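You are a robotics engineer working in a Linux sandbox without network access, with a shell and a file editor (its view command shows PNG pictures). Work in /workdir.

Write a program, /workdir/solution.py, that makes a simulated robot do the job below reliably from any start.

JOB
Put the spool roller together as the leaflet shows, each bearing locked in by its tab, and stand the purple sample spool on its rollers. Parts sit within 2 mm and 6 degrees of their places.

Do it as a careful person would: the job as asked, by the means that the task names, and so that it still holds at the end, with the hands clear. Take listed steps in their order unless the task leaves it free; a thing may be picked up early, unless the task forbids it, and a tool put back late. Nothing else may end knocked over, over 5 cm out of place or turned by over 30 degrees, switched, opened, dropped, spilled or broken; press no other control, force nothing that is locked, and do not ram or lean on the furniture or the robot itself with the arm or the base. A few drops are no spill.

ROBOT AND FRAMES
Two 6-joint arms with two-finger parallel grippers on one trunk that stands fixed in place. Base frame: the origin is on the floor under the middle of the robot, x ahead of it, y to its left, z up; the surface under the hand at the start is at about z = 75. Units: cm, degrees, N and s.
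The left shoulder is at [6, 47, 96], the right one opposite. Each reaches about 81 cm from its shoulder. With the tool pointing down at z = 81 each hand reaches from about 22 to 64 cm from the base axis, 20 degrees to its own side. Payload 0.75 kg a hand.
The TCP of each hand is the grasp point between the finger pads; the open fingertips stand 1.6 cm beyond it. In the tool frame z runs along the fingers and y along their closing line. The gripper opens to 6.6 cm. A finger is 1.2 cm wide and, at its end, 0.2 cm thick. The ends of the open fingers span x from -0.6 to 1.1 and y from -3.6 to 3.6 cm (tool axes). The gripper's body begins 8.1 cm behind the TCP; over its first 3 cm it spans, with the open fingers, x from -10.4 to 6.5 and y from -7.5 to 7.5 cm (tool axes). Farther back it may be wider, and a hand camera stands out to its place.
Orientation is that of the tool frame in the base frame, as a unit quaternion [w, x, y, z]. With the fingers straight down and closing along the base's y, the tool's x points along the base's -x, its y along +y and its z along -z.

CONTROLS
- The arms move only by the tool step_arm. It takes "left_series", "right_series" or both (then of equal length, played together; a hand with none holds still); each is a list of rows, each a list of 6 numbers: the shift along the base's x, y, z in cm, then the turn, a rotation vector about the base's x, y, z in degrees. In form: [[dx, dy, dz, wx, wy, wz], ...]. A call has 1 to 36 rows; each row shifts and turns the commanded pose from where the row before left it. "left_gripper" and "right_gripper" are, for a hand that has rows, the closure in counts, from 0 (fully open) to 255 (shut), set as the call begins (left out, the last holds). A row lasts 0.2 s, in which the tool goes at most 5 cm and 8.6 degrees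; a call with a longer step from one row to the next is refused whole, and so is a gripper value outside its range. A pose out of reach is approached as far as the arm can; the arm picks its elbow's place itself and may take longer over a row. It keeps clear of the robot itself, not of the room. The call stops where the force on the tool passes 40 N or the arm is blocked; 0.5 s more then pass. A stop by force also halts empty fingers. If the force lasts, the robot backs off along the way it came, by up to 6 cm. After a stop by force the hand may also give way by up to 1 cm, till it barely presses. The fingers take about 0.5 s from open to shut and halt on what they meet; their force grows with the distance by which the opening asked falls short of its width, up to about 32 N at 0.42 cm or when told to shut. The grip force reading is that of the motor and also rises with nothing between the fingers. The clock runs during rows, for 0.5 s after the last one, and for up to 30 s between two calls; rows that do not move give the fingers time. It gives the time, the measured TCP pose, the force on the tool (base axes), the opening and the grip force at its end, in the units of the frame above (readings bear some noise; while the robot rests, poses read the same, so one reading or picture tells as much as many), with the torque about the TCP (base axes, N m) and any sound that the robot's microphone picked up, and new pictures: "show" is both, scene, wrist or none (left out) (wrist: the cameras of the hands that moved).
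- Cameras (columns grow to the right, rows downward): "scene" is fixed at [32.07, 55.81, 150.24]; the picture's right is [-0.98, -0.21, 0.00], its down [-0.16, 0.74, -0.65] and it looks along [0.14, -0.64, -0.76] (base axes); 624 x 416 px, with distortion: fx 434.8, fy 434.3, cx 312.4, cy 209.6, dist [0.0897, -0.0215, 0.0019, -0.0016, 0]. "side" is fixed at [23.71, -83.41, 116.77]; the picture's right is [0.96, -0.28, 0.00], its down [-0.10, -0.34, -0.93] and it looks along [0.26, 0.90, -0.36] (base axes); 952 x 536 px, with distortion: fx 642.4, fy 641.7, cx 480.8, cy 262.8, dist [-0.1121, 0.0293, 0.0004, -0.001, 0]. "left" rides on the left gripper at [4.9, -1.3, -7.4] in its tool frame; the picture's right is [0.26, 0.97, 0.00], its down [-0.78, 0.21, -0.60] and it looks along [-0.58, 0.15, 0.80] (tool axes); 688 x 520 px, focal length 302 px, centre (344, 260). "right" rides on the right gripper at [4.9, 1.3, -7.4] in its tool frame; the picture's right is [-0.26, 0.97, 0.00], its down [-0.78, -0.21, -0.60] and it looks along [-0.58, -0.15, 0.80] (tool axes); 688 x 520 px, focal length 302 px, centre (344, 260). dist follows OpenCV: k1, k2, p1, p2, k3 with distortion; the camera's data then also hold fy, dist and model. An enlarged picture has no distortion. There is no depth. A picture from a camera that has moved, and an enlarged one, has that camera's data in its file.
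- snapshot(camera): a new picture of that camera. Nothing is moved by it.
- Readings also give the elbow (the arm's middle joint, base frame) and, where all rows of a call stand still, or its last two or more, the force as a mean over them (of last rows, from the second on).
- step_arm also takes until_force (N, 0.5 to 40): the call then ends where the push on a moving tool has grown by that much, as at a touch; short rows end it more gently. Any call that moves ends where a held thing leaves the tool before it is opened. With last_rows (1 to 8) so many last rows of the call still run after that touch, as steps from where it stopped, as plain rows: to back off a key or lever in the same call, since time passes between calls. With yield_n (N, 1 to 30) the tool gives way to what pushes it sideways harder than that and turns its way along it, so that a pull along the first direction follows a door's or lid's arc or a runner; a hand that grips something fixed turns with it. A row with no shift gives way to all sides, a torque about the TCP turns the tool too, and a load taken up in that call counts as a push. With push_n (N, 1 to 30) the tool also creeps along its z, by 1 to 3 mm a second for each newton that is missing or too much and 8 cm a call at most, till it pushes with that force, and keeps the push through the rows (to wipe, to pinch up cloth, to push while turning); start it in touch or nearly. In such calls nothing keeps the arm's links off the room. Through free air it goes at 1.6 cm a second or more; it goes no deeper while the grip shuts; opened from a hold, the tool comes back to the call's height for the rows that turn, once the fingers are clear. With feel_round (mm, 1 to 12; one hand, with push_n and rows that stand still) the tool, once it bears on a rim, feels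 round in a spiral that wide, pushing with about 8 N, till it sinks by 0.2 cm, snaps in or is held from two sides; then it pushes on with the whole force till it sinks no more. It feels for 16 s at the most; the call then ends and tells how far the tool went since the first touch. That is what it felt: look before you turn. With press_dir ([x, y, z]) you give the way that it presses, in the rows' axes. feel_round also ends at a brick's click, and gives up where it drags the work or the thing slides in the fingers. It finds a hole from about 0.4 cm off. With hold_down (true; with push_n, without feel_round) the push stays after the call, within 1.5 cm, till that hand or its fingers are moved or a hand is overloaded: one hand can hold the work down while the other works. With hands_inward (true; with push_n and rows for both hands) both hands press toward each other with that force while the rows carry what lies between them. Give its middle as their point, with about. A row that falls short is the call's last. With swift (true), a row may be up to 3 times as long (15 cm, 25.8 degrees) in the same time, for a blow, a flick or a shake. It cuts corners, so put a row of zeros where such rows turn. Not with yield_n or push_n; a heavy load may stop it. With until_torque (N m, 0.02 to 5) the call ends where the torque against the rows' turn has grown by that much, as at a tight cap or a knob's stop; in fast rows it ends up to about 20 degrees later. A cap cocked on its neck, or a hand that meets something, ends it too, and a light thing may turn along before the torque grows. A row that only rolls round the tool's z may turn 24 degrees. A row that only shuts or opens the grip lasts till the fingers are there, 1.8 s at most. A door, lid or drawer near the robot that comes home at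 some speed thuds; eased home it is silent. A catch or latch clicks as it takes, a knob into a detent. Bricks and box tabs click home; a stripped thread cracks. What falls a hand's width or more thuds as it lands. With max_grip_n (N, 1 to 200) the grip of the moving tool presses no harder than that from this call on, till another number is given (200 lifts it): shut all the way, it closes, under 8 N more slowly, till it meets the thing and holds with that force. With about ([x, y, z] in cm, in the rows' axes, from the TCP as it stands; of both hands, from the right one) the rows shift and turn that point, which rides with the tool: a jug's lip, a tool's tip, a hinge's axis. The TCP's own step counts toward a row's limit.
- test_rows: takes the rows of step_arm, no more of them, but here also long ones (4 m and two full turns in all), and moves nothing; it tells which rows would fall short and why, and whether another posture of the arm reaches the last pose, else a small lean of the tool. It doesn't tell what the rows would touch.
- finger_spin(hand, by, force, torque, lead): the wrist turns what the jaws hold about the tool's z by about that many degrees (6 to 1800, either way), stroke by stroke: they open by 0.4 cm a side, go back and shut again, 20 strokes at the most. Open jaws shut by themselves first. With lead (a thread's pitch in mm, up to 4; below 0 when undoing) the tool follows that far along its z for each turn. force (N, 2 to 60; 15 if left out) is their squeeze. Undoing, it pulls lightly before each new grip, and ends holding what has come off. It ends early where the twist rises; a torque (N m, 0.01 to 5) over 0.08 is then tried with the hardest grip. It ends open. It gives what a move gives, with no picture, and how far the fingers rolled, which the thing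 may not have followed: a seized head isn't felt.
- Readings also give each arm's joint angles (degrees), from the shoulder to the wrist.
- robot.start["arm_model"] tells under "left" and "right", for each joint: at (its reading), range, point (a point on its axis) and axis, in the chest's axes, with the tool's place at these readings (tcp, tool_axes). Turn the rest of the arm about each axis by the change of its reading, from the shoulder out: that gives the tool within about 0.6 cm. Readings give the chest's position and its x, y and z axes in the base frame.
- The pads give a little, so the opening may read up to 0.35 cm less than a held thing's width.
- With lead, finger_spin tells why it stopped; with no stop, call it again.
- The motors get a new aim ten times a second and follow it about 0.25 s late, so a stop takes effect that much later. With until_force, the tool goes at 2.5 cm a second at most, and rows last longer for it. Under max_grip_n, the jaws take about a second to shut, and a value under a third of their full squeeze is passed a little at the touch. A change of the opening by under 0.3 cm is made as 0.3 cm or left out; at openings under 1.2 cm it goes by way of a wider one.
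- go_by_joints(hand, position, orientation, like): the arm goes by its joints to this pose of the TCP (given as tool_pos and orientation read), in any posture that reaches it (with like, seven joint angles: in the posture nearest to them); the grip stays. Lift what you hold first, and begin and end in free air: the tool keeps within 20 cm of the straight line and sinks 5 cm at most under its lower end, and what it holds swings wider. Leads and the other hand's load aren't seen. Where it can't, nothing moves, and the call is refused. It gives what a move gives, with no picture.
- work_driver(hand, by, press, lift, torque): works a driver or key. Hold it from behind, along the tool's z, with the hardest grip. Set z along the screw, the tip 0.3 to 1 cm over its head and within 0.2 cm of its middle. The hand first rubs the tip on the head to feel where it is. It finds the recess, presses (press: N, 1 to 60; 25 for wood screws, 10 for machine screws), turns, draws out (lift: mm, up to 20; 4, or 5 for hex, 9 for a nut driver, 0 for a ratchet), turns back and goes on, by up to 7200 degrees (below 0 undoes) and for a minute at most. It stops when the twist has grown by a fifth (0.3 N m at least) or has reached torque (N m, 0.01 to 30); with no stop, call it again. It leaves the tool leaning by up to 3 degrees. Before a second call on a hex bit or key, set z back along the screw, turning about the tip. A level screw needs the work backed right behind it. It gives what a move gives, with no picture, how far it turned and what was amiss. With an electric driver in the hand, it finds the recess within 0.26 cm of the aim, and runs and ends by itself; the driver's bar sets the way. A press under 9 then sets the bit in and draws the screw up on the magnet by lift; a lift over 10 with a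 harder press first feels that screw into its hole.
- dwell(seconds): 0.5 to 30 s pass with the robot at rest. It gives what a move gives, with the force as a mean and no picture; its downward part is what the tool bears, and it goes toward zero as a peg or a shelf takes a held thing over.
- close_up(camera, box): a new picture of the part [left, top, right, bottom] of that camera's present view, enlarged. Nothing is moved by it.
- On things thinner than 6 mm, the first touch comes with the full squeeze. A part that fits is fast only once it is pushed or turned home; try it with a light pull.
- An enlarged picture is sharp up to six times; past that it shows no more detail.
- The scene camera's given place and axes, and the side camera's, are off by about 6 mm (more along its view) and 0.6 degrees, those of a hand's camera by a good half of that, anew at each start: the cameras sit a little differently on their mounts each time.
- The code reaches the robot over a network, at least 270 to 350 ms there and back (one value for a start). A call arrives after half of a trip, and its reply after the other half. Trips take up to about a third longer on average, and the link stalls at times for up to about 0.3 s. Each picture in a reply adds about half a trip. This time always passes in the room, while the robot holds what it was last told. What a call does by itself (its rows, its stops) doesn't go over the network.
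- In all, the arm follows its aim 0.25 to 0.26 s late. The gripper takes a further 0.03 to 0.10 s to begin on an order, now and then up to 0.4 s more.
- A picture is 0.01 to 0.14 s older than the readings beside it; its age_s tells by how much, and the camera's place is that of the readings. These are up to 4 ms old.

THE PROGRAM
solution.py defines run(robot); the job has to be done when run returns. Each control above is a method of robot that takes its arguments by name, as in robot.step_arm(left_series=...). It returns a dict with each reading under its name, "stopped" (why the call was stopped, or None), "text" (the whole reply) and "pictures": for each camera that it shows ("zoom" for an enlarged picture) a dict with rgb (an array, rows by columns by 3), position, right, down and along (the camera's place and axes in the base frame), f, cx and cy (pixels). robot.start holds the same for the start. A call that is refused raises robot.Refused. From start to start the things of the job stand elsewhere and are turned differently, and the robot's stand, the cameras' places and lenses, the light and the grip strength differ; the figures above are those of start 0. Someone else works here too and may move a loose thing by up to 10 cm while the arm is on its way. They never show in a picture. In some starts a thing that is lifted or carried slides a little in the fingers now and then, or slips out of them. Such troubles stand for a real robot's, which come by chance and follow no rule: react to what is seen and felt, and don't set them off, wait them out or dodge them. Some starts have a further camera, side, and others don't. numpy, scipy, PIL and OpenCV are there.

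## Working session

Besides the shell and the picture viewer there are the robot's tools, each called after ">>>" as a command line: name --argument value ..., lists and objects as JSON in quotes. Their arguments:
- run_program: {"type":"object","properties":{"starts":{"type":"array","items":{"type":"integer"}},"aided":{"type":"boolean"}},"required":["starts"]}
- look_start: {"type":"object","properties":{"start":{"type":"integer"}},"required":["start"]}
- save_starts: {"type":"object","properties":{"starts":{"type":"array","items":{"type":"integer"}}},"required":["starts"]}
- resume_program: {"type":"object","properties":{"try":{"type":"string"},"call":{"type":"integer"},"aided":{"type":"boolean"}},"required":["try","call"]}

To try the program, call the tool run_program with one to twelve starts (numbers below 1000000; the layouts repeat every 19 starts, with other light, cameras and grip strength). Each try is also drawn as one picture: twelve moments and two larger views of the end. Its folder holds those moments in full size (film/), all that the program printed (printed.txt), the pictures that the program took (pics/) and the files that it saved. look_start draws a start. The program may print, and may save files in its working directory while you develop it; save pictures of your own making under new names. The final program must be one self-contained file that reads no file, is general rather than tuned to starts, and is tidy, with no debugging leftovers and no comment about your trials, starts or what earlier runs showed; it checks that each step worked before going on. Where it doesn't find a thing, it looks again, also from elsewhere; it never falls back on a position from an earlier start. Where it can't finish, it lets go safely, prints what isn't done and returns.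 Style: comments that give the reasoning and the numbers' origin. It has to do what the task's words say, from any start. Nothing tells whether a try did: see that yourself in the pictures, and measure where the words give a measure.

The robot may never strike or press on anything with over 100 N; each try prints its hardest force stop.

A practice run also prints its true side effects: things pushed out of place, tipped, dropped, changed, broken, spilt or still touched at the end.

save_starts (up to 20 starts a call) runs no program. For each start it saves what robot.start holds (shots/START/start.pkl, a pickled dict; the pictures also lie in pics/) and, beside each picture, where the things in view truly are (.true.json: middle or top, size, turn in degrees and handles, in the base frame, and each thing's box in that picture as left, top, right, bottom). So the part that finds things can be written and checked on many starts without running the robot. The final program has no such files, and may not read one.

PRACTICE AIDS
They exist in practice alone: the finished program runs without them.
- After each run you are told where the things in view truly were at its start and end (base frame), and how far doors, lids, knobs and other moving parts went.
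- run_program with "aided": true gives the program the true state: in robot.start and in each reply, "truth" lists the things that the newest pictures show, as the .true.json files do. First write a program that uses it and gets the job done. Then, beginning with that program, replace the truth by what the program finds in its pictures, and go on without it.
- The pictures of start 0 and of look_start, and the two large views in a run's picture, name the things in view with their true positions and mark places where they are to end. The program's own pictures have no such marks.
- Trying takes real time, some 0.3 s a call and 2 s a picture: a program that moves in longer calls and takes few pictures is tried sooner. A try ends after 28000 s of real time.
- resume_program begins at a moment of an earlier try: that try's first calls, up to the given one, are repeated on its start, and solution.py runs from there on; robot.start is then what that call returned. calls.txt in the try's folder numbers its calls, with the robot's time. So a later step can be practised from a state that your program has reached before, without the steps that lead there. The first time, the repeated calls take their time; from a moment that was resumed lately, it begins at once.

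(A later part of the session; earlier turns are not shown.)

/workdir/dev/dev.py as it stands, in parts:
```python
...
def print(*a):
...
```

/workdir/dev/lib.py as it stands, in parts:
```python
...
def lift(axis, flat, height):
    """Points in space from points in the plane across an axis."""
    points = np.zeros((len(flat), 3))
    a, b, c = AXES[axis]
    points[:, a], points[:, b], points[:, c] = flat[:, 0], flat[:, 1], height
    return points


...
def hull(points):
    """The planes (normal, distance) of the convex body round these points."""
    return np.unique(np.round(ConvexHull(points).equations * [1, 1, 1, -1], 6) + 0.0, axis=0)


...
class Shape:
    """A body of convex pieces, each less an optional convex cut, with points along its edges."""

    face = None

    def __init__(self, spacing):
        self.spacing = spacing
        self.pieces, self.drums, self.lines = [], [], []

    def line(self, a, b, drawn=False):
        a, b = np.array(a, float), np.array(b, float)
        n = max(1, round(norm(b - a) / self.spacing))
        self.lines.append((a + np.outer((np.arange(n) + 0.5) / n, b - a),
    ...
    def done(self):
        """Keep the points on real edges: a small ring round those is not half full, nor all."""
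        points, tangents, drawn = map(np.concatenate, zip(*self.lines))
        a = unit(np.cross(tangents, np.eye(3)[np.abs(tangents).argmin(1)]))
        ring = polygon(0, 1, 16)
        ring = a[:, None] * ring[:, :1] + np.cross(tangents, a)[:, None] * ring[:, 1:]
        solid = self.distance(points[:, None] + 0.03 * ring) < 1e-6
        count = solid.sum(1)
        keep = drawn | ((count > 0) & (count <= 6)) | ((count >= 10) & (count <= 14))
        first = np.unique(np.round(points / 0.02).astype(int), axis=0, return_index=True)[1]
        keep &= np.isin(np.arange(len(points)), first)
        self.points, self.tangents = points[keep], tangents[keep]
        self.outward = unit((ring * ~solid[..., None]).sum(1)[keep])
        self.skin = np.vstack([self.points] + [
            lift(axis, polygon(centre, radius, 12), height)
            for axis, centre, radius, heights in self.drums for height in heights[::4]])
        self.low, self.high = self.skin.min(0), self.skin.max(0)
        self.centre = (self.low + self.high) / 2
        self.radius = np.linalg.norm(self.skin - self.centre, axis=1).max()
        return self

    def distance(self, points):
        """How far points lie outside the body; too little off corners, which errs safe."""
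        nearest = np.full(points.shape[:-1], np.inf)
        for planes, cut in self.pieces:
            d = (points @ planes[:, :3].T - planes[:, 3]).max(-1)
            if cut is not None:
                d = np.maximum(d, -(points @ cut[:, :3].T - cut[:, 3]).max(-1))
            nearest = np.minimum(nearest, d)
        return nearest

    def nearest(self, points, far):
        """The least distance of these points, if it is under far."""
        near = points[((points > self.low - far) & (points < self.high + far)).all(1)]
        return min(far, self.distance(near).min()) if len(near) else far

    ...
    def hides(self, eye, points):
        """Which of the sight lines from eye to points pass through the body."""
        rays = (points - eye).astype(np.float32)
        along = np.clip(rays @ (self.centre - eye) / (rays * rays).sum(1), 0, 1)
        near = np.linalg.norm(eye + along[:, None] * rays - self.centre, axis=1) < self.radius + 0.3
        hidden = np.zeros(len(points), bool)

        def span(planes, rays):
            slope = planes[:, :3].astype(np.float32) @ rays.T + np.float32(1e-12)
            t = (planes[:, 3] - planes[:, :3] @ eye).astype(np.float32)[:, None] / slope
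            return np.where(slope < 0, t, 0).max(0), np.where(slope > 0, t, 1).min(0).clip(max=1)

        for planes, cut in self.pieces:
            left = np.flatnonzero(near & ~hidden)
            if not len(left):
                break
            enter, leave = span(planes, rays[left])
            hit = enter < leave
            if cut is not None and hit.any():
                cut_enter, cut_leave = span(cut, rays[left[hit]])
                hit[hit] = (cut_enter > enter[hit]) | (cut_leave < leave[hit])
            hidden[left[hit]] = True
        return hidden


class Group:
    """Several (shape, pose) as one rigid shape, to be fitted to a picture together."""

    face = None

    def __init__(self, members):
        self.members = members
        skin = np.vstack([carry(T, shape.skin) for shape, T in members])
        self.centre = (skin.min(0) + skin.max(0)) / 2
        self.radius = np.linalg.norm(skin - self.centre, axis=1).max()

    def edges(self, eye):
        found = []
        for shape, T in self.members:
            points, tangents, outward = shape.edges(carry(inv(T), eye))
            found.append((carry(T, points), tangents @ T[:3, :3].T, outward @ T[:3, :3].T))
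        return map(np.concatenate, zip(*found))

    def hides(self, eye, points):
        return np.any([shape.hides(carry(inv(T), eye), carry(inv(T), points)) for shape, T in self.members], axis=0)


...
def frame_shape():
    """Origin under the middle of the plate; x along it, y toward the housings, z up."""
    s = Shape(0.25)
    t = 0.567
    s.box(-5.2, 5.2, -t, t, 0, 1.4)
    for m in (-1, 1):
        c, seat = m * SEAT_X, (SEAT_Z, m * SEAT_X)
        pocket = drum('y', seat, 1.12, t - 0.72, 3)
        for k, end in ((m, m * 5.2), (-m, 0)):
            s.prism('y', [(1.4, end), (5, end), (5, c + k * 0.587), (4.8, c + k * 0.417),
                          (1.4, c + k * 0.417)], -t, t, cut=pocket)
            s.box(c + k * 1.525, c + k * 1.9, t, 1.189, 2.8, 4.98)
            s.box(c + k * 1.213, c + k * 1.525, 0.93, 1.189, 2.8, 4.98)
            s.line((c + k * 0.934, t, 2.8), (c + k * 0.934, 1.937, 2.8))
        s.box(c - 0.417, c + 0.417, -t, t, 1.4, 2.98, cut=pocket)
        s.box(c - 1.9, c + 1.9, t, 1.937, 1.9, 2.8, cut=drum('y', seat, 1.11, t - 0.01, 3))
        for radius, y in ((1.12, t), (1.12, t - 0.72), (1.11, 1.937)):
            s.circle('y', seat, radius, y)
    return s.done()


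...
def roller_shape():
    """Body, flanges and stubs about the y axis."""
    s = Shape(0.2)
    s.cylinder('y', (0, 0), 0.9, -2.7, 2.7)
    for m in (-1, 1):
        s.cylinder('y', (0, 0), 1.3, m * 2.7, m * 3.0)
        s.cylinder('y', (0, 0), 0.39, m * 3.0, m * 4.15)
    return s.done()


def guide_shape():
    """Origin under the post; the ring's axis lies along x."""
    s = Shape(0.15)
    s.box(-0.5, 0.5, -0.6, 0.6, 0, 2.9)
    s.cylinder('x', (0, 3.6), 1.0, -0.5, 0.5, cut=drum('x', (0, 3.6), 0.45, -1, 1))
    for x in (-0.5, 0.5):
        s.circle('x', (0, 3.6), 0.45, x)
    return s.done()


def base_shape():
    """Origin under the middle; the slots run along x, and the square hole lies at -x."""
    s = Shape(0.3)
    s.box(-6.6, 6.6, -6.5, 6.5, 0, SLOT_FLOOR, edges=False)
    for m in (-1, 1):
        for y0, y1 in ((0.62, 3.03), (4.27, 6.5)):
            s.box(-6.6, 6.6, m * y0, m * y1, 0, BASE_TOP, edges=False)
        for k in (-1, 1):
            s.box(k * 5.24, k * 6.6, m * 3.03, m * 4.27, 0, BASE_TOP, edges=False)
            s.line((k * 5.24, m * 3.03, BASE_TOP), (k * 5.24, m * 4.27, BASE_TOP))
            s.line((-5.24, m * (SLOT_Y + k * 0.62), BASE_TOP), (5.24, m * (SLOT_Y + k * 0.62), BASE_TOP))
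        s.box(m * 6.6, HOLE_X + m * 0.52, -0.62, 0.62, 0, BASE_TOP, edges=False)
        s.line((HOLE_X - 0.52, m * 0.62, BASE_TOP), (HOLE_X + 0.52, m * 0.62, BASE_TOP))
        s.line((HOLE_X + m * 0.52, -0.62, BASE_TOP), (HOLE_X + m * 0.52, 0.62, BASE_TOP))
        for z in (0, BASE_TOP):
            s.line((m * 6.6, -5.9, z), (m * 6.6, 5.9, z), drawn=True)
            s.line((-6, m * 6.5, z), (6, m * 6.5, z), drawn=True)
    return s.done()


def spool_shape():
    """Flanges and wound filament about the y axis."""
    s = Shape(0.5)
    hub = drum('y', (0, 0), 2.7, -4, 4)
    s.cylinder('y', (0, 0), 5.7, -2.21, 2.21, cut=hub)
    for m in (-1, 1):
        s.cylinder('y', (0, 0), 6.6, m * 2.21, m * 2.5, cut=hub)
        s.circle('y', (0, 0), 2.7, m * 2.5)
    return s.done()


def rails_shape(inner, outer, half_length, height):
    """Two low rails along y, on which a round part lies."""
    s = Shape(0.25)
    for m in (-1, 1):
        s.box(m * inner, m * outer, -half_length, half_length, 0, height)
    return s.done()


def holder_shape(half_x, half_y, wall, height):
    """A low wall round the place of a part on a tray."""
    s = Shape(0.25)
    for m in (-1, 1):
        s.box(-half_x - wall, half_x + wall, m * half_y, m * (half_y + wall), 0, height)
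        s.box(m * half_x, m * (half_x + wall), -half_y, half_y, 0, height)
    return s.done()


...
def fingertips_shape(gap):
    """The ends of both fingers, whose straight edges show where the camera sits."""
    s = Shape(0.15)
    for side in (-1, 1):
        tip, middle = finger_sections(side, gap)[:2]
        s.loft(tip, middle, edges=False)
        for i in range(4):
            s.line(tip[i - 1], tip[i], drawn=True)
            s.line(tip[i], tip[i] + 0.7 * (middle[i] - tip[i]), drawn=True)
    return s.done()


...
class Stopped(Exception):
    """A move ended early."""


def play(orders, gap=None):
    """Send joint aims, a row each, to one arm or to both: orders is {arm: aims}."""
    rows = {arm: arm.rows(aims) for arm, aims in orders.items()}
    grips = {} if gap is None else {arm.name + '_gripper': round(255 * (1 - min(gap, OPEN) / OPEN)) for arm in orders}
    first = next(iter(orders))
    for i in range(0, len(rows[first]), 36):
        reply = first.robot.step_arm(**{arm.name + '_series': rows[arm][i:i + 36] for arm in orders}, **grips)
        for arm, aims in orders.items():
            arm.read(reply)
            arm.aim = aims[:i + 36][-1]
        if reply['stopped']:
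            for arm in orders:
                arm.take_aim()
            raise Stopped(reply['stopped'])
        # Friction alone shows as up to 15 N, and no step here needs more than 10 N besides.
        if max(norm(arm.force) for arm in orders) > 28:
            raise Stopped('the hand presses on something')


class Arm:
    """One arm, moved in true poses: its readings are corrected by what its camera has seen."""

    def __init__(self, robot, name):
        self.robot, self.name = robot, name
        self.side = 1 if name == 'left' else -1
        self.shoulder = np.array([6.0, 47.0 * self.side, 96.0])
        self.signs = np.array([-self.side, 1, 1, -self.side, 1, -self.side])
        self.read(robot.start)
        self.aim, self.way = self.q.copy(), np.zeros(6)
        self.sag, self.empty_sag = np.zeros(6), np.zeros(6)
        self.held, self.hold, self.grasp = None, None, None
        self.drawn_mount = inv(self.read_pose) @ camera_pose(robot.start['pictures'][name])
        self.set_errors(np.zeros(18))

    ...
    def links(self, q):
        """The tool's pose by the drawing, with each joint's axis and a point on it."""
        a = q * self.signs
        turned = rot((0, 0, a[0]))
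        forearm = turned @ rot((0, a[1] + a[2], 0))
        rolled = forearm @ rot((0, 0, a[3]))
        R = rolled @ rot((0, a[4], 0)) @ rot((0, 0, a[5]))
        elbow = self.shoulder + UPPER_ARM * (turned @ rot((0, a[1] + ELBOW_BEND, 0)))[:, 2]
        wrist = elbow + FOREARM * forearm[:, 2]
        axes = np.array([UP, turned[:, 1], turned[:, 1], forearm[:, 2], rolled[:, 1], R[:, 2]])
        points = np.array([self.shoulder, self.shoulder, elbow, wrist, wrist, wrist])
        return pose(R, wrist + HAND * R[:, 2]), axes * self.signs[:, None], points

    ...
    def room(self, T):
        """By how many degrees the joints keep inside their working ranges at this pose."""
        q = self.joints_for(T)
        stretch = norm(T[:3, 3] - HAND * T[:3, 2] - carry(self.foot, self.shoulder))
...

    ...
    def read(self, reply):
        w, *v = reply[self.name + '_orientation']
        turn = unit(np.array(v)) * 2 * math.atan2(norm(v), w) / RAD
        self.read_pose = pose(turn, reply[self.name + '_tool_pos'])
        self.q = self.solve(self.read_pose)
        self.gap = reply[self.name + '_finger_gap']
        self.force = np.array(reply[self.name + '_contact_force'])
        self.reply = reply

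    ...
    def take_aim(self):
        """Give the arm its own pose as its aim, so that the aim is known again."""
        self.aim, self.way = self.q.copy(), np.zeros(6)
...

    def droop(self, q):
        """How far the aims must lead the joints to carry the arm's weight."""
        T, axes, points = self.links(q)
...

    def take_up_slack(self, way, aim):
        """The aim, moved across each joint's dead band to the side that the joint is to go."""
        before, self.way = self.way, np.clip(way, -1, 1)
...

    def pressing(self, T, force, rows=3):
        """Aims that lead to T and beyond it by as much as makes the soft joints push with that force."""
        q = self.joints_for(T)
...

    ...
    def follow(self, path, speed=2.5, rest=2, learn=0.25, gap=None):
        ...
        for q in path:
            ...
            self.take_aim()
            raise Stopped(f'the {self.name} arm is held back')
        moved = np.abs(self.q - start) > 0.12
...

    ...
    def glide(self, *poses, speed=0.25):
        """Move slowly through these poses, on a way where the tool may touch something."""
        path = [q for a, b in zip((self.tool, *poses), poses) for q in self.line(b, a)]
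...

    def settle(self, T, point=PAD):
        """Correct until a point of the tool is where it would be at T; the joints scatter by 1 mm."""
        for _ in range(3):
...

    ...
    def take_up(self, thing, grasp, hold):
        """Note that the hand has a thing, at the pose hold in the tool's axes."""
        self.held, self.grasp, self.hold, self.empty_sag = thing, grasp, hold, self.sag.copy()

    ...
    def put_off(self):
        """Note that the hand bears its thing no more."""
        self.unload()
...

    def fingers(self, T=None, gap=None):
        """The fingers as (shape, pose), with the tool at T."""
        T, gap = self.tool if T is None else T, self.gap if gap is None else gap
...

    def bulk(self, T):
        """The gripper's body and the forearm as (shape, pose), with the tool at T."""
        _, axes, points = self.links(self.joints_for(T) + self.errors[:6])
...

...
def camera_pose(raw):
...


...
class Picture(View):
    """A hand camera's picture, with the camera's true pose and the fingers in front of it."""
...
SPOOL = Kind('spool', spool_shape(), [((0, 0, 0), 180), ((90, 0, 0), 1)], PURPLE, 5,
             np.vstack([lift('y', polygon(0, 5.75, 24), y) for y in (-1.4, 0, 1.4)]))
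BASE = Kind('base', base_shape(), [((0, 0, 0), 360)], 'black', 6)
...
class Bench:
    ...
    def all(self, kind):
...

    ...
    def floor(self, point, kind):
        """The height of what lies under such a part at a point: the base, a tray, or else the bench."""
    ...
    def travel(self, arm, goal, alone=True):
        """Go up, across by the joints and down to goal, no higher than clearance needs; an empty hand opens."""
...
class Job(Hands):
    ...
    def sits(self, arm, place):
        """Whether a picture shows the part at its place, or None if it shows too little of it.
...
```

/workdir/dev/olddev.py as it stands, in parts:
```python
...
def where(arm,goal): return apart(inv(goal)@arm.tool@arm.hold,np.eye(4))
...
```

```bash
cd /workdir/dev; cp -r src src_bak8; cp lib.py lib_before.py
cat > src/10_geo.py <<'E'
"""Put the spool roller together as the leaflet shows, and stand the sample spool on its rollers.

The parts fit with less than a millimetre of play, while the arms' readings are off by several
millimetres and degrees and their joints are soft. So the program
  1. calibrates both arms against the two side frames, as the hand cameras see them,
  2. finds each part by laying the edges of its model on enlarged pictures,
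  3. chooses arm and grasp by reach and clearance, and relays a part that no one grasp serves,
  4. measures the part in the fingers and its place just before they meet, and feels the rest,
  5. checks the part in a picture before it goes on, and takes a failed step up again.

Units are cm, degrees and N. A pose is a 4 x 4 matrix, in the robot's axes unless said otherwise;
"base" always means the roller's base plate. A nudge is a shift and a rotation vector: six numbers.
"""
import collections
import contextlib
import copy
import functools
import itertools
import math

import cv2
import numpy as np
from scipy.ndimage import gaussian_filter1d
from scipy.spatial import ConvexHull

# ------------------------------------------------------------------------------------------- Poses

X, Y, UP = np.eye(3)
RAD = math.pi / 180


def rot(vector):
    """The rotation matrix of a rotation vector."""
    return cv2.Rodrigues(np.asarray(vector, float) * RAD)[0]


def rotvec(R):
    """The rotation vector of a rotation matrix."""
    return cv2.Rodrigues(np.ascontiguousarray(R))[0].ravel() / RAD


def pose(turn=(0, 0, 0), at=(0, 0, 0)):
    """A pose from a rotation (matrix or vector) and a place."""
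    T = np.eye(4)
    T[:3, :3] = turn if np.ndim(turn) == 2 else rot(turn)
    T[:3, 3] = at
    return T


def inv(T):
    return pose(T[:3, :3].T, -T[:3, :3].T @ T[:3, 3])


def carry(T, points):
    """Points given in the axes of T, in the outer axes."""
    return np.asarray(points) @ T[:3, :3].T + T[:3, 3]


def nudge(T, step):
    """T shifted by step[:3] and turned in place by step[3:], both along the outer axes."""
    return pose(rot(step[3:]) @ T[:3, :3], T[:3, 3] + step[:3])


def apart(T, T0):
    """The nudge that takes T0 to T."""
    return np.concatenate([T[:3, 3] - T0[:3, 3], rotvec(T[:3, :3] @ T0[:3, :3].T)])


def shifted(T, by):
    return pose(T[:3, :3], T[:3, 3] + by)


def back_off(T, by):
    """A tool pose drawn back along the fingers."""
    return T @ pose(at=(0, 0, -by))


def about(pivot, turn):
    """The motion that turns about a point."""
    return pose(turn, pivot) @ pose(at=np.negative(pivot))


def level(T, z):
    """T set upright at that height, with its heading kept."""
    return pose((0, 0, math.atan2(T[1, 0], T[0, 0]) / RAD), (*T[:2, 3], z))


def unit(v):
    return v / (np.linalg.norm(v, axis=-1, keepdims=True) + 1e-12)


def norm(v):
    return float(np.linalg.norm(v))


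def angle(a, b):
    return math.acos(np.clip(unit(a) @ unit(b), -1, 1)) / RAD


def spread(sigmas, T=None, pivot=None):
    """The covariance of a nudge of T, from deviations along and about the axes of pivot."""
    cov = np.diag(np.square(sigmas, dtype=float))
    if T is None:
        return cov
    pivot = T if pivot is None else pivot
    A = np.kron(np.eye(2), pivot[:3, :3])
    A[:3, 3:] = np.cross(pivot[:3, :3].T, T[:3, 3] - pivot[:3, 3]).T * RAD
    return A @ cov @ A.T


def blurred(info, cov):
    """What is left of an information matrix once an error of covariance cov is added."""
    return info - info @ np.linalg.solve(info + np.linalg.inv(cov), info)


def fuse(expected, cov, seen, info):
    """Weigh a pose seen against one expected; gives the result and their misfit in deviations."""
    miss = apart(seen, expected)
    step = np.linalg.solve(np.linalg.inv(cov) + info, info @ miss)
    return nudge(expected, step), math.sqrt(max(0.0, miss @ blurred(info, cov) @ miss))


E
cat > src/20_shapes.py <<'E'
# ------------------------------------------------------------------------------------------ Shapes

# For each axis: the two coordinates across it, and its own.
AXES = {'x': (1, 2, 0), 'y': (2, 0, 1), 'z': (0, 1, 2)}


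def lift(axis, flat, height):
    """Points in space from points in the plane across an axis."""
    points = np.zeros((len(flat), 3))
    a, b, c = AXES[axis]
    points[:, a], points[:, b], points[:, c] = flat[:, 0], flat[:, 1], height
    return points


def polygon(centre, radius, corners):
    turn = (np.arange(corners) + 0.5) * 2 * np.pi / corners
    return np.c_[np.cos(turn), np.sin(turn)] * radius + centre


def hull(points):
    """The planes (normal, distance) of the convex body round these points."""
    return np.unique(np.round(ConvexHull(points).equations * [1, 1, 1, -1], 6) + 0.0, axis=0)


def drum(axis, centre, radius, start, end):
    """The planes of a cylinder, with enough of them to keep within a third of a millimetre."""
    flat = polygon(centre, radius, 48 if radius > 3 else 24)
    return hull(np.vstack([lift(axis, flat, start), lift(axis, flat, end)]))


class Shape:
    """A body of convex pieces, each less an optional convex cut, with points along its edges.

    The one model serves to fit pictures, to tell what hides what, and to keep clear.
    """

    # The normal of a face that has to be in view for the body to be recognised.
    face = None

    def __init__(self, spacing):
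        self.spacing = spacing
        self.pieces, self.drums, self.lines = [], [], []

    def line(self, a, b, drawn=False):
        """Add an edge; a drawn one is kept even where the pieces form none."""
        a, b = np.array(a, float), np.array(b, float)
        n = max(1, round(norm(b - a) / self.spacing))
        self.lines.append((a + np.outer((np.arange(n) + 0.5) / n, b - a),
                           np.tile(unit(b - a), (n, 1)), np.full(n, drawn)))

    def circle(self, axis, centre, radius, height, drawn=False):
        rim = polygon(0, 1, max(12, round(2 * np.pi * radius / self.spacing)))
        self.lines.append((lift(axis, rim * radius + centre, height),
                           lift(axis, rim[:, ::-1] * [-1, 1], 0), np.full(len(rim), drawn)))

    def loft(self, bottom, top, cut=None, edges=True):
        self.pieces.append((hull(np.vstack([bottom, top])), cut))
        for i in range(len(top) if edges else 0):
            self.line(bottom[i - 1], bottom[i])
            self.line(top[i - 1], top[i])
            self.line(bottom[i], top[i])

    def prism(self, axis, corners, start, end, **options):
        corners = np.array(corners, float)
        self.loft(lift(axis, corners, start), lift(axis, corners, end), **options)

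    def box(self, x0, x1, y0, y1, z0, z1, **options):
        self.prism('z', [(x0, y0), (x1, y0), (x1, y1), (x0, y1)], z0, z1, **options)

    def cylinder(self, axis, centre, radius, start, end, cut=None, rims=True):
        self.pieces.append((drum(axis, centre, radius, start, end), cut))
        for height in (start, end) if rims else ():
            self.circle(axis, centre, radius, height)
        n = max(2, round(abs(end - start) / self.spacing))
        self.drums.append((axis, np.array(centre, float), radius, start + (np.arange(n) + 0.5) / n * (end - start)))

    def done(self):
        """Keep the points on real edges: a small ring round those is not half full, nor all."""
        points, tangents, drawn = map(np.concatenate, zip(*self.lines))
        a = unit(np.cross(tangents, np.eye(3)[np.abs(tangents).argmin(1)]))
        ring = polygon(0, 1, 16)
        ring = a[:, None] * ring[:, :1] + np.cross(tangents, a)[:, None] * ring[:, 1:]
        solid = self.distance(points[:, None] + 0.03 * ring) < 1e-6
        count = solid.sum(1)
        keep = drawn | ((count > 0) & (count <= 6)) | ((count >= 10) & (count <= 14))
        first = np.unique(np.round(points / 0.02).astype(int), axis=0, return_index=True)[1]
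        keep &= np.isin(np.arange(len(points)), first)
        self.points, self.tangents = points[keep], tangents[keep]
        self.outward = unit((ring * ~solid[..., None]).sum(1)[keep])
        self.skin = np.vstack([self.points] + [lift(axis, polygon(centre, radius, 12), height)
                                               for axis, centre, radius, heights in self.drums
                                               for height in heights[::4]])
        self.low, self.high = self.skin.min(0), self.skin.max(0)
        self.centre = (self.low + self.high) / 2
        self.radius = np.linalg.norm(self.skin - self.centre, axis=1).max()
        return self

    def distance(self, points):
        """How far points lie outside the body; too little off corners, which errs safe."""
        nearest = np.full(points.shape[:-1], np.inf)
        for planes, cut in self.pieces:
            d = (points @ planes[:, :3].T - planes[:, 3]).max(-1)
            if cut is not None:
                d = np.maximum(d, -(points @ cut[:, :3].T - cut[:, 3]).max(-1))
            nearest = np.minimum(nearest, d)
        return nearest

    def nearest(self, points, far):
        """The least distance of these points, if it is under far."""
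        near = points[((points > self.low - far) & (points < self.high + far)).all(1)]
        return min(far, self.distance(near).min()) if len(near) else far

    def edges(self, eye):
        """Points, tangents and outward ways of all edges, with the round sides as seen from eye."""
        found = [(self.points, self.tangents, self.outward)]
        for axis, centre, radius, heights in self.drums:
            x, y = eye[list(AXES[axis][:2])] - centre
            for side in (-1, 1):
                turn = math.atan2(y, x) + side * math.acos(radius / max(radius, math.hypot(x, y)))
                way = np.tile([math.cos(turn), math.sin(turn)], (len(heights), 1))
                found.append((lift(axis, centre + radius * way, heights),
                              lift(axis, 0 * way, 1), lift(axis, 0.1 * way, 0)))
        return map(np.concatenate, zip(*found))

    def hides(self, eye, points):
        """Which of the sight lines from eye to points pass through the body."""
        rays = (points - eye).astype(np.float32)
        along = np.clip(rays @ (self.centre - eye) / (rays * rays).sum(1), 0, 1)
        near = np.linalg.norm(eye + along[:, None] * rays - self.centre, axis=1) < self.radius + 0.3
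        hidden = np.zeros(len(points), bool)

        def span(planes, rays):
            """Where each ray enters and leaves a convex piece, as shares of its length."""
            slope = planes[:, :3].astype(np.float32) @ rays.T + np.float32(1e-12)
            t = (planes[:, 3] - planes[:, :3] @ eye).astype(np.float32)[:, None] / slope
            return np.where(slope < 0, t, 0).max(0), np.where(slope > 0, t, 1).min(0).clip(max=1)

        for planes, cut in self.pieces:
            left = np.flatnonzero(near & ~hidden)
            if not len(left):
                break
            enter, leave = span(planes, rays[left])
            hit = enter < leave
            if cut is not None and hit.any():
                cut_enter, cut_leave = span(cut, rays[left[hit]])
                hit[hit] = (cut_enter > enter[hit]) | (cut_leave < leave[hit])
            hidden[left[hit]] = True
        return hidden


class Group:
    """Several (shape, pose) as one rigid shape, to be fitted to a picture together."""

    face = None

    def __init__(self, members):
        self.members = members
        skin = np.vstack([carry(T, shape.skin) for shape, T in members])
        self.centre = (skin.min(0) + skin.max(0)) / 2
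        self.radius = np.linalg.norm(skin - self.centre, axis=1).max()

    def edges(self, eye):
        found = []
        for shape, T in self.members:
            points, tangents, outward = shape.edges(carry(inv(T), eye))
            found.append((carry(T, points), tangents @ T[:3, :3].T, outward @ T[:3, :3].T))
        return map(np.concatenate, zip(*found))

    def hides(self, eye, points):
        return np.any([shape.hides(carry(inv(T), eye), carry(inv(T), points)) for shape, T in self.members], axis=0)


def clearance(bodies, others, far=1.0):
    """The least gap between two lists of (shape, pose) and to the bench, if it is under far."""
    for shape, T in bodies:
        middle = carry(T, shape.centre)
        if middle[2] - shape.radius < TABLE + far:
            far = min(far, (shape.skin @ T[2, :3]).min() + T[2, 3] - TABLE)
        for other, U in others:
            if far > 0 and norm(carry(U, other.centre) - middle) < shape.radius + other.radius + far:
                between = inv(U) @ T
                far = other.nearest(carry(between, shape.skin), far)
                far = shape.nearest(carry(inv(between), other.skin), far)
    return far


# ------------------------------------------------------------------- The kit, its trays and the hand
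# The bench's height is given. All other sizes were measured on enlarged pictures of the things,
# to about 0.2 mm; the bearing is a standard 608 (22 x 8 x 7 mm).

TABLE, TRAY_FLOOR = 75.0, 75.4
# A frame's bearing seats: this far to either side of its middle, and this high over its foot.
SEAT_X, SEAT_Z = 3.0, 3.4
# On the base: the slots' distance from the middle, the heights of their floor and of its top, the guide's hole.
SLOT_Y, SLOT_FLOOR, BASE_TOP, HOLE_X = 3.65, 0.4, 1.3, -5.64


def frame_shape():
    """Origin under the middle of the plate; x along it, y toward the housings, z up."""
    s = Shape(0.25)
    t = 0.567
    s.box(-5.2, 5.2, -t, t, 0, 1.4)
    for m in (-1, 1):
        c, seat = m * SEAT_X, (SEAT_Z, m * SEAT_X)
        pocket = drum('y', seat, 1.12, t - 0.72, 3)
        for k, end in ((m, m * 5.2), (-m, 0)):
            # On either side of the stub's slot: the plate, and the post and lip of a rail for the tab.
            s.prism('y', [(1.4, end), (5, end), (5, c + k * 0.587), (4.8, c + k * 0.417), (1.4, c + k * 0.417)],
                    -t, t, cut=pocket)
            s.box(c + k * 1.525, c + k * 1.9, t, 1.189, 2.8, 4.98)
            s.box(c + k * 1.213, c + k * 1.525, 0.93, 1.189, 2.8, 4.98)
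            s.line((c + k * 0.934, t, 2.8), (c + k * 0.934, 1.937, 2.8))
        # The plate under that slot, and the cradle before the pocket.
        s.box(c - 0.417, c + 0.417, -t, t, 1.4, 2.98, cut=pocket)
        s.box(c - 1.9, c + 1.9, t, 1.937, 1.9, 2.8, cut=drum('y', seat, 1.11, t - 0.01, 3))
        for radius, y in ((1.12, t), (1.12, t - 0.72), (1.11, 1.937)):
            s.circle('y', seat, radius, y)
    return s.done()


def tab_shape():
    """Origin under the middle of the blade; x along its width, z up to the head, whose edges are rounded."""
    s = Shape(0.15)
    s.prism('x', [(-0.1, 0), (0.1, 0), (0.15, 0.13), (0.15, 2.4), (-0.15, 2.4), (-0.15, 0.13)], -1.5, 1.5)
    r = 0.1
    low, high = np.array([-1.1, -0.6, 2.4]) + r, np.array([1.1, 0.6, 3.6]) - r
    for axis, (a, b, c) in AXES.items():
        grown = np.eye(3)[c] * r
        s.box(*np.c_[low - grown, high + grown].ravel(), edges=False)
        for centre in itertools.product((low[a], high[a]), (low[b], high[b])):
            s.cylinder(axis, centre, r, low[c], high[c], rims=False)
    return s.done()


def bearing_shape():
    """A bearing about the y axis, with the rims of its red seals."""
    s = Shape(0.15)
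    s.face = Y
    s.cylinder('y', (0, 0), 1.1, -0.35, 0.35, cut=drum('y', (0, 0), 0.4, -1, 1))
    for y, radius in itertools.product((-0.35, 0.35), (0.4, 0.6, 0.925)):
        s.circle('y', (0, 0), radius, y, drawn=True)
    return s.done()


def roller_shape():
    """Body, flanges and stubs about the y axis."""
    s = Shape(0.2)
    s.cylinder('y', (0, 0), 0.9, -2.7, 2.7)
    for m in (-1, 1):
        s.cylinder('y', (0, 0), 1.3, m * 2.7, m * 3.0)
        s.cylinder('y', (0, 0), 0.39, m * 3.0, m * 4.15)
    return s.done()


def guide_shape():
    """Origin under the post; the ring's axis lies along x."""
    s = Shape(0.15)
    s.box(-0.5, 0.5, -0.6, 0.6, 0, 2.9)
    s.cylinder('x', (0, 3.6), 1.0, -0.5, 0.5, cut=drum('x', (0, 3.6), 0.45, -1, 1))
    for x in (-0.5, 0.5):
        s.circle('x', (0, 3.6), 0.45, x)
    return s.done()


def base_shape():
    """Origin under the middle; the slots run along x, and the square hole lies at -x."""
    s = Shape(0.3)
    s.box(-6.6, 6.6, -6.5, 6.5, 0, SLOT_FLOOR, edges=False)
    for m in (-1, 1):
        for y0, y1 in ((0.62, 3.03), (4.27, 6.5)):
            s.box(-6.6, 6.6, m * y0, m * y1, 0, BASE_TOP, edges=False)
        for k in (-1, 1):
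            s.box(k * 5.24, k * 6.6, m * 3.03, m * 4.27, 0, BASE_TOP, edges=False)
            s.line((k * 5.24, m * 3.03, BASE_TOP), (k * 5.24, m * 4.27, BASE_TOP))
            s.line((-5.24, m * (SLOT_Y + k * 0.62), BASE_TOP), (5.24, m * (SLOT_Y + k * 0.62), BASE_TOP))
        s.box(m * 6.6, HOLE_X + m * 0.52, -0.62, 0.62, 0, BASE_TOP, edges=False)
        s.line((HOLE_X - 0.52, m * 0.62, BASE_TOP), (HOLE_X + 0.52, m * 0.62, BASE_TOP))
        s.line((HOLE_X + m * 0.52, -0.62, BASE_TOP), (HOLE_X + m * 0.52, 0.62, BASE_TOP))
        # The outer edges end short of the rounded corners.
        for z in (0, BASE_TOP):
            s.line((m * 6.6, -5.9, z), (m * 6.6, 5.9, z), drawn=True)
            s.line((-6, m * 6.5, z), (6, m * 6.5, z), drawn=True)
    return s.done()


def spool_shape():
    """Flanges and wound filament about the y axis."""
    s = Shape(0.5)
    hub = drum('y', (0, 0), 2.7, -4, 4)
    s.cylinder('y', (0, 0), 5.7, -2.21, 2.21, cut=hub)
    for m in (-1, 1):
        s.cylinder('y', (0, 0), 6.6, m * 2.21, m * 2.5, cut=hub)
        s.circle('y', (0, 0), 2.7, m * 2.5)
    return s.done()


def rails_shape(inner, outer, half_length, height):
    """Two low rails along y, on which a round part lies."""
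    s = Shape(0.25)
    for m in (-1, 1):
        s.box(m * inner, m * outer, -half_length, half_length, 0, height)
    return s.done()


def holder_shape(half_x, half_y, wall, height):
    """A low wall round the place of a part on a tray."""
    s = Shape(0.25)
    for m in (-1, 1):
        s.box(-half_x - wall, half_x + wall, m * half_y, m * (half_y + wall), 0, height)
        s.box(m * half_x, m * (half_x + wall), -half_y, half_y, 0, height)
    return s.done()


def tray_shape():
    """Origin in the middle of the tray's floor."""
    s = holder_shape(9.5, 16.0, 0.5, 0.9)
    s.box(-10, 10, -16.5, 16.5, -0.4, 0, edges=False)
    return s


# Cross-sections of a finger in the tool's axes, from the tip back: z, x from and to, y from and to.
# Its inner face leans, so the tip touches first.
FINGER = [(1.6, -0.145, 0.85, 0, 0.155), (-2.5, -1.65, 1.64, 0.4, 2.0),
          (-3.6, -2.6, 2.6, 0.5, 3.1), (-8.1, -2.7, 2.7, 0.9, 3.6)]


def finger_sections(side, gap=0.0):
    """The corners of those cross-sections, for the finger on one side."""
    return [np.array([(x1, y0, z), (x0, y0, z), (x0, y1, z), (x1, y1, z)]) * [1, side, 1] + [0, side * gap / 2, 0]
            for z, x0, x1, y0, y1 in FINGER]


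def finger_shape(side):
    s = Shape(0.2)
    sections = finger_sections(side)
    s.loft(*sections[:2])
    s.spacing = 1.0
    s.loft(np.vstack(sections[1:3]), sections[3], edges=False)
    for i, k in itertools.product(range(4), (2, 3)):
        s.line(sections[k][i], sections[k][i - 1], drawn=True)
        s.line(sections[k][i], sections[k - 1][i], drawn=True)
    return s.done()


def fingertips_shape(gap):
    """The ends of both fingers, whose straight edges show where the camera sits."""
    s = Shape(0.15)
    for side in (-1, 1):
        tip, middle = finger_sections(side, gap)[:2]
        s.loft(tip, middle, edges=False)
        for i in range(4):
            s.line(tip[i - 1], tip[i], drawn=True)
            s.line(tip[i], tip[i] + 0.7 * (middle[i] - tip[i]), drawn=True)
    return s.done()


def palm_shape():
    """The fingers' rail, the camera, the motor and the wrist: a cross within the body's given spans."""
    s = Shape(0.8)
    s.box(-2.4, 2.4, -7.6, 7.6, -10.4, -7.7)
    s.box(2.4, 6.6, -2.5, 2.5, -9.9, -7.1)
    s.box(-10.8, 3, -2.7, 2.7, -14.4, -9.9)
    s.box(-4, 4, -4, 4, -24, -14.4)
    return s.done()


def block(*bounds):
    s = Shape(2.0)
    s.box(*bounds)
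    return s.done()


FINGERS = {side: finger_shape(side) for side in (-1, 1)}
PALM = palm_shape()
FOREARM_BODY = block(-3, 3, -3, 3, 0, 30)
# The beam that carries the arms, grown by the 2 cm that the robot keeps from itself.
TRUNK = block(0, 17.5, -60, 60, 70, 84.5)
# The leaflet and other people's things stand at the back of the bench; x counts from the trays' middles.
CLUTTER = block(20, 24, -60, 60, TABLE, 100)


E
cat > src/30_arm.py <<'E'
# -------------------------------------------------------------------------------------------- Arms
# Joints are in the order waist, shoulder, elbow, forearm roll, wrist pitch, wrist roll.

# From the robot's arm model: the links' lengths, and the upper arm's slant at zero.
UPPER_ARM, FOREARM, HAND, ELBOW_BEND = 30.594, 30.0, 20.0, 11.31
# The joints' working ranges: those of the arm model or less, so that there is room to correct.
JOINTS_FROM, JOINTS_TO = np.array([-60, -60, 0, -110, 18, -168]), np.array([130, 67, 160, 110, 121, 168])
# The tool pointing straight down.
DOWN = np.diag([-1.0, 1.0, -1.0])
# The widest gap, and the middle of the pads, which lies off the TCP (see FINGER).
OPEN, PAD_X = 6.6, 0.35
PAD = np.array([PAD_X, 0, 1.2])
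# The hand cameras' pictures, in pixels.
VIEW, FOCAL = np.array([688, 520]), 302.3
# The servos' gains of this type of arm in N m/rad, turned into N cm a degree.
STIFFNESS = np.array([43, 265, 227, 78, 37, 10.4]) * 100 * RAD
# Measured as the gap between aims and readings: how far an aim must lead before friction lets the
# joint follow, and how far each joint sags when the upper arm, the forearm, the tool's z or its x is level.
DEAD_BAND = np.array([0.2, 0.72, 0.43, 0.1, 0.1, 0.3])
WEIGHT = np.array([[0, 0, 0, 0], [1.0, 0.46, 0.09, 0], [0, 0.62, 0, 0],
                   [0, 0, 0.63, 0], [0, 0, 0.52, 0], [0, 0, 0, -0.23]])
MOST_ROWS = 36


class Stopped(Exception):
    """A move ended early."""


def play(orders, gap=None):
    """Send joint aims, a row each, to one arm or to both: orders is {arm: aims}."""
    rows = {arm: arm.rows(aims) for arm, aims in orders.items()}
    grips = {} if gap is None else {arm.name + '_gripper': round(255 * (1 - min(gap, OPEN) / OPEN)) for arm in orders}
    first = next(iter(orders))
    for i in range(0, len(rows[first]), MOST_ROWS):
        reply = first.robot.step_arm(**{arm.name + '_series': rows[arm][i:i + MOST_ROWS] for arm in orders}, **grips)
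        for arm, aims in orders.items():
            arm.read(reply)
            arm.aim = aims[:i + MOST_ROWS][-1]
        if reply['stopped']:
            for arm in orders:
                arm.take_aim()
            raise Stopped(reply['stopped'])
        # Friction alone shows as up to 15 N, and no step here needs more than 10 N besides.
        if max(norm(arm.force) for arm in orders) > 28:
            raise Stopped('the hand presses on something')


class Arm:
    """One arm, moved in true poses: its readings are corrected by what its camera has seen.

    q are the joint angles as read, aim those that the robot steers for. The force reading drowns
    in friction, so a touch is told by where the hand gets to, and a force is made by aiming beyond.
    """

    def __init__(self, robot, name):
        self.robot, self.name = robot, name
        self.side = 1 if name == 'left' else -1
        self.shoulder = np.array([6.0, 47.0 * self.side, 96.0])
        self.signs = np.array([-self.side, 1, 1, -self.side, 1, -self.side])
        self.read(robot.start)
        # way tells on which side of its dead band each aim lies; sag is what WEIGHT leaves unexplained.
        self.aim, self.way = self.q.copy(), np.zeros(6)
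        self.sag, self.empty_sag = np.zeros(6), np.zeros(6)
        self.held, self.hold, self.grasp = None, None, None
        self.drawn_mount = inv(self.read_pose) @ camera_pose(robot.start['pictures'][name])
        self.set_errors(np.zeros(18))

    def set_errors(self, errors):
        """Offsets of the six joints, of the arm's foot (a nudge) and of the camera on its mount (a nudge)."""
        self.errors = errors
        self.foot = nudge(pose(at=self.shoulder), errors[6:12]) @ pose(at=-self.shoulder)
        self.mount = nudge(self.drawn_mount, errors[12:])

    def links(self, q):
        """The tool's pose by the drawing, with each joint's axis and a point on it."""
        a = q * self.signs
        turned = rot((0, 0, a[0]))
        forearm = turned @ rot((0, a[1] + a[2], 0))
        rolled = forearm @ rot((0, 0, a[3]))
        R = rolled @ rot((0, a[4], 0)) @ rot((0, 0, a[5]))
        elbow = self.shoulder + UPPER_ARM * (turned @ rot((0, a[1] + ELBOW_BEND, 0)))[:, 2]
        wrist = elbow + FOREARM * forearm[:, 2]
        axes = np.array([UP, turned[:, 1], turned[:, 1], forearm[:, 2], rolled[:, 1], R[:, 2]])
        points = np.array([self.shoulder, self.shoulder, elbow, wrist, wrist, wrist])
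        return pose(R, wrist + HAND * R[:, 2]), axes * self.signs[:, None], points

    def solve(self, T, least_bend=0.0):
        """The joint angles (elbow up) of a pose by the drawing; the arm stretches out if it is too far."""
        x, y, z = T[:3, 3] - HAND * T[:3, 2] - self.shoulder
        cos = (x * x + y * y + z * z - UPPER_ARM ** 2 - FOREARM ** 2) / (2 * UPPER_ARM * FOREARM)
        bend = max(least_bend * RAD, math.acos(min(1.0, max(-1.0, cos))))
        heading = math.atan2(y, x)
        rise = math.atan2(math.hypot(x, y), z) - math.atan2(FOREARM * math.sin(bend),
                                                            UPPER_ARM + FOREARM * math.cos(bend))
        M = (rot((0, 0, heading / RAD)) @ rot((0, (rise + bend) / RAD, 0))).T @ T[:3, :3]
        q = np.array([heading, rise, bend, math.atan2(M[1, 2], M[0, 2]),
                      math.acos(min(1.0, max(-1.0, M[2, 2]))), math.atan2(M[2, 1], -M[2, 0])])
        return q / RAD * self.signs + [0, -ELBOW_BEND, ELBOW_BEND, 0, 0, 0]

    def tool_at(self, q):
        """The tool's true pose at these readings."""
        return self.foot @ self.links(q + self.errors[:6])[0]

    def joints_for(self, T):
        """The readings at a true pose. The robot follows no aim with a straighter elbow than 18 degrees."""
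        return self.solve(inv(self.foot) @ T, 18) - self.errors[:6]

    def room(self, T):
        """By how many degrees the joints keep inside their working ranges at this pose."""
        q = self.joints_for(T)
        stretch = norm(T[:3, 3] - HAND * T[:3, 2] - carry(self.foot, self.shoulder))
        # At those 18 degrees the wrist is 59.8 cm out, and a centimetre less is worth 6 degrees or more.
        return min(np.min(q - JOINTS_FROM), np.min(JOINTS_TO - q), 6 * (59.8 - stretch))

    @property
    def tool(self):
        return self.tool_at(self.q)

    def read(self, reply):
        w, *v = reply[self.name + '_orientation']
        turn = unit(np.array(v)) * 2 * math.atan2(norm(v), w) / RAD
        self.read_pose = pose(turn, reply[self.name + '_tool_pos'])
        # The pose is given more finely than the joint angles are.
        self.q = self.solve(self.read_pose)
        self.gap = reply[self.name + '_finger_gap']
        self.force = np.array(reply[self.name + '_contact_force'])
        self.reply = reply

    def rows(self, aims):
        """The rows of step_arm that lead from the present aim through these."""
        poses = [self.links(q)[0] for q in [self.aim, *aims]]
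        return [apart(b, a).tolist() for a, b in zip(poses, poses[1:])]

    def take_aim(self):
        """Give the arm its own pose as its aim, so that the aim is known again."""
        self.aim, self.way = self.q.copy(), np.zeros(6)
        with contextlib.suppress(self.robot.Refused):
            self.read(self.robot.go_by_joints(hand=self.name, position=list(self.reply[self.name + '_tool_pos']),
                                              orientation=list(self.reply[self.name + '_orientation'])))

    def droop(self, q):
        """How far the aims must lead the joints to carry the arm's weight."""
        T, axes, points = self.links(q)
        levers = np.array([unit(points[2] - points[1]), unit(points[3] - points[2]), T[:3, 2], T[:3, 0]])
        return self.sag + (axes * (WEIGHT @ np.cross(levers, UP))).sum(1)

    def take_up_slack(self, way, aim):
        """The aim, moved across each joint's dead band to the side that the joint is to go."""
        before, self.way = self.way, np.clip(way, -1, 1)
        return aim + DEAD_BAND * (self.way - before)

    def pressing(self, T, force, rows=3):
        """Aims that lead to T and beyond it by as much as makes the soft joints push with that force."""
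        q = self.joints_for(T)
        _, axes, points = self.links(q)
        bend = np.cross(axes, carry(T, PAD) - points) @ force / STIFFNESS
        start = self.take_up_slack((q - self.q) / 0.1 + bend / DEAD_BAND, self.aim)
        goal = q + self.droop(q) + bend + DEAD_BAND * self.way
        return [start + (goal - start) * i / rows for i in range(rows + 1)]

    def press(self, force):
        """Push with that force from where the hand is."""
        play({self: self.pressing(self.tool, force)})

    def follow(self, path, speed=2.5, rest=2, learn=0.25, gap=None):
        """Move through joint angles at most speed cm a row, rest some rows, and learn that share of the sag."""
        aims, before, last = [], self.q, self.aim
        for q in path:
            ready = self.take_up_slack((q - before) / 0.1, last)
            if not aims and speed <= 1.5:
                # Else the joints would set off one by one, and the hand stray by up to 4 mm.
                aims, last = [ready], ready
            goal = q + self.droop(q) + DEAD_BAND * self.way
            step = apart(self.links(goal)[0], self.links(last)[0])
            # A row may turn by 8.6 degrees; 6.5 leave room for the bow of a way by the joints.
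            n = math.ceil(max(norm(step[:3]) / speed, np.abs(goal - last).max() / (2.4 * speed),
                              norm(step[3:]) / 6.5, 1e-6))
            aims += [last + (goal - last) * (i + 1) / n for i in range(n)]
            start, before, last = before, q, goal
        play({self: aims + [last] * rest}, gap)
        slack = self.aim - self.q - self.droop(self.q)
        # Friction and load together keep no joint more than 2 degrees from its aim.
        if learn and np.abs(slack).max() > 4:
            self.take_aim()
            raise Stopped(f'the {self.name} arm is held back')
        moved = np.abs(self.q - start) > 0.12
        expected = np.where(moved, DEAD_BAND * np.sign(self.q - start), np.clip(slack, -DEAD_BAND, DEAD_BAND))
        self.sag += (slack - expected) * learn

    def line(self, T, start=None):
        """Joint angles along the straight way to T, at most 2 cm and 5 degrees apart."""
        start = self.tool if start is None else start
        step = apart(T, start)
        n = math.ceil(max(norm(step[:3]) / 2.0, norm(step[3:]) / 5, 1e-6))
        return [self.joints_for(nudge(start, step * (i + 1) / n)) for i in range(n)]

    def move(self, T, **options):
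        """Go straight to T through free air."""
        self.follow(self.line(T), **options)

    def glide(self, *poses, speed=0.25):
        """Move slowly through these poses, on a way where the tool may touch something."""
        path = [q for a, b in zip((self.tool, *poses), poses) for q in self.line(b, a)]
        self.follow(path, speed, rest=1, learn=0)

    def settle(self, T, point=PAD):
        """Correct until a point of the tool is where it would be at T; the joints scatter by 1 mm."""
        for _ in range(3):
            if norm((carry(self.tool, point) - carry(T, point)) * [1, 1, 0.6]) < 0.1:
                break
            self.follow([self.joints_for(T)], rest=1)

    def grip(self, gap):
        """Set the fingers; four rows at rest cover their delay and their half second of travel."""
        play({self: [self.aim] * 4}, gap)

    def take_up(self, thing, grasp, hold):
        """Note that the hand has a thing, at the pose hold in the tool's axes."""
        self.held, self.grasp, self.hold, self.empty_sag = thing, grasp, hold, self.sag.copy()

    def unload(self):
        """Forget the sag that came from the held thing's weight; the small parts cause none to speak of."""
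        if self.held.kind in (BASE, SPOOL):
            self.sag = self.empty_sag.copy()

    def put_off(self):
        """Note that the hand bears its thing no more."""
        self.unload()
        self.held.T, self.held = self.tool @ self.hold, None

    def fingers(self, T=None, gap=None):
        """The fingers as (shape, pose), with the tool at T."""
        T, gap = self.tool if T is None else T, self.gap if gap is None else gap
        return [(shape, T @ pose(at=(0, side * gap / 2, 0))) for side, shape in FINGERS.items()]

    def bulk(self, T):
        """The gripper's body and the forearm as (shape, pose), with the tool at T."""
        _, axes, points = self.links(self.joints_for(T) + self.errors[:6])
        along = unit(points[3] - points[2])
        forearm = self.foot @ pose(np.array([np.cross(axes[2], along), axes[2], along]).T, points[2])
        return [(PALM, T), (FOREARM_BODY, forearm)]

    def load(self, T):
        return [(self.held.shape, T @ self.hold)] if self.held else []

    def body(self, T, gap):
        return self.fingers(T, gap) + self.bulk(T) + self.load(T)

    def sight(self, point, turn, tilt):
        """A way up from point: tilt off the vertical, and turned inward from the way to the shoulder."""
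        x, y, _ = self.shoulder - point
        return rot((0, 0, math.atan2(y, x) / RAD + self.side * turn)) @ rot((0, tilt, 0)) @ UP

    def picture(self, point, radius):
        """A picture of that radius round a point; it is sharp up to a sixfold enlargement."""
        x, y, z = carry(inv(self.tool @ self.mount), point)
        z = max(z, 1.0)
        half = VIEW / 2 * np.clip(radius * FOCAL / z / (VIEW[1] / 2), 1 / 6, 1)
        middle = np.clip(VIEW / 2 + np.array([x, y]) * FOCAL / z, half, VIEW - half)
        reply = self.robot.close_up(camera=self.name, box=[round(v) for v in (*(middle - half), *(middle + half))])
        raw, = reply['pictures'].values()
        # The arm creeps a little between calls; the camera's given place tells how far.
        self.q = self.solve(camera_pose(raw) @ inv(self.drawn_mount))
        return Picture(raw, self.tool @ self.mount, self.fingers() + self.load(self.tool))


E
grep -n "picture()" src/*.py; grep -n "heading(" src/*.py; grep -n "about(" src/*.py | grep -v "def about" | cut -c1-150; python3 - <<'E'
import pickle
s=pickle.load(open('/workdir/shots/0/start.pkl','rb')); print([j['range'] for j in s['arm_model']['left']['joints']] if 'joints' in s['arm_model']['left'] else s['arm_model']['left'])
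E
```

```text
src/50_kinds.py:20:        T = about(carry(T, self.shape.centre), unit(np.cross(up, UP)) * angle(up, UP)) @ T
src/70_cell.py:109:        guesses = [about(thing.centre, (0, 0, yaw)) @ T for yaw in (0, -10, 10)
src/70_cell.py:238:                turned = [about(frame.centre, (0, 0, yaw)) @ frame.T for yaw in (-10, -5, 0, 5, 10)]
src/90_job.py:91:        guesses = [about(self.base.centre, (0, 0, turn)) @ level(self.base.T, TABLE) for turn in turns]
src/90_job.py:175:            return self.tool_for(arm, place, 0, y * side, up, motion=about((0, -3 * side, 0), (tilt * side, 0, 0)))
src/90_job.py:218:            return self.tool_for(arm, place, x * side, y, RIMS[TAB] - dip, motion=about((1.5 * side, 0, 0), turn))
{'at': [53.37, 24.53, 0.01, 59.91, 0.04, 96.92, 53.18], 'range': [[-175.0, 175.0], [-104.0, 70.0], [0.0, 0.0], [2.0, 178.0], [-175.0, 175.0], [-105.0, 126.0], [-175.0, 175.0]], 'point': [[6.0, 47.0, -4.81], [6.0, 47.0, 0.0], [6.0, 47.0, 0.0], [16.66, 32.65, 24.82], [28.54, 16.68, 26.75], [34.48, 8.69, 27.72], [34.32, 8.89, 17.25]], 'axis': [[0.0, 0.0, -1.0], [0.8025, 0.5966, 0.0], [0.0, 0.0, 0.0], [0.8025, 0.5966, 0.0], [-0.5938, 0.7988, -0.0968], [0.8026, 0.5965, -0.0007], [0.0148, -0.0187, 0.9997]], 'slides': [False, False, False, False, False, False, False], 'tcp': [34.19, 9.06, 7.75], 'tool_axes': [[-0.9999, 0.0025, 0.014], [0.0028, 0.9998, 0.0186], [-0.014, 0.0187, -0.9997]]}
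```

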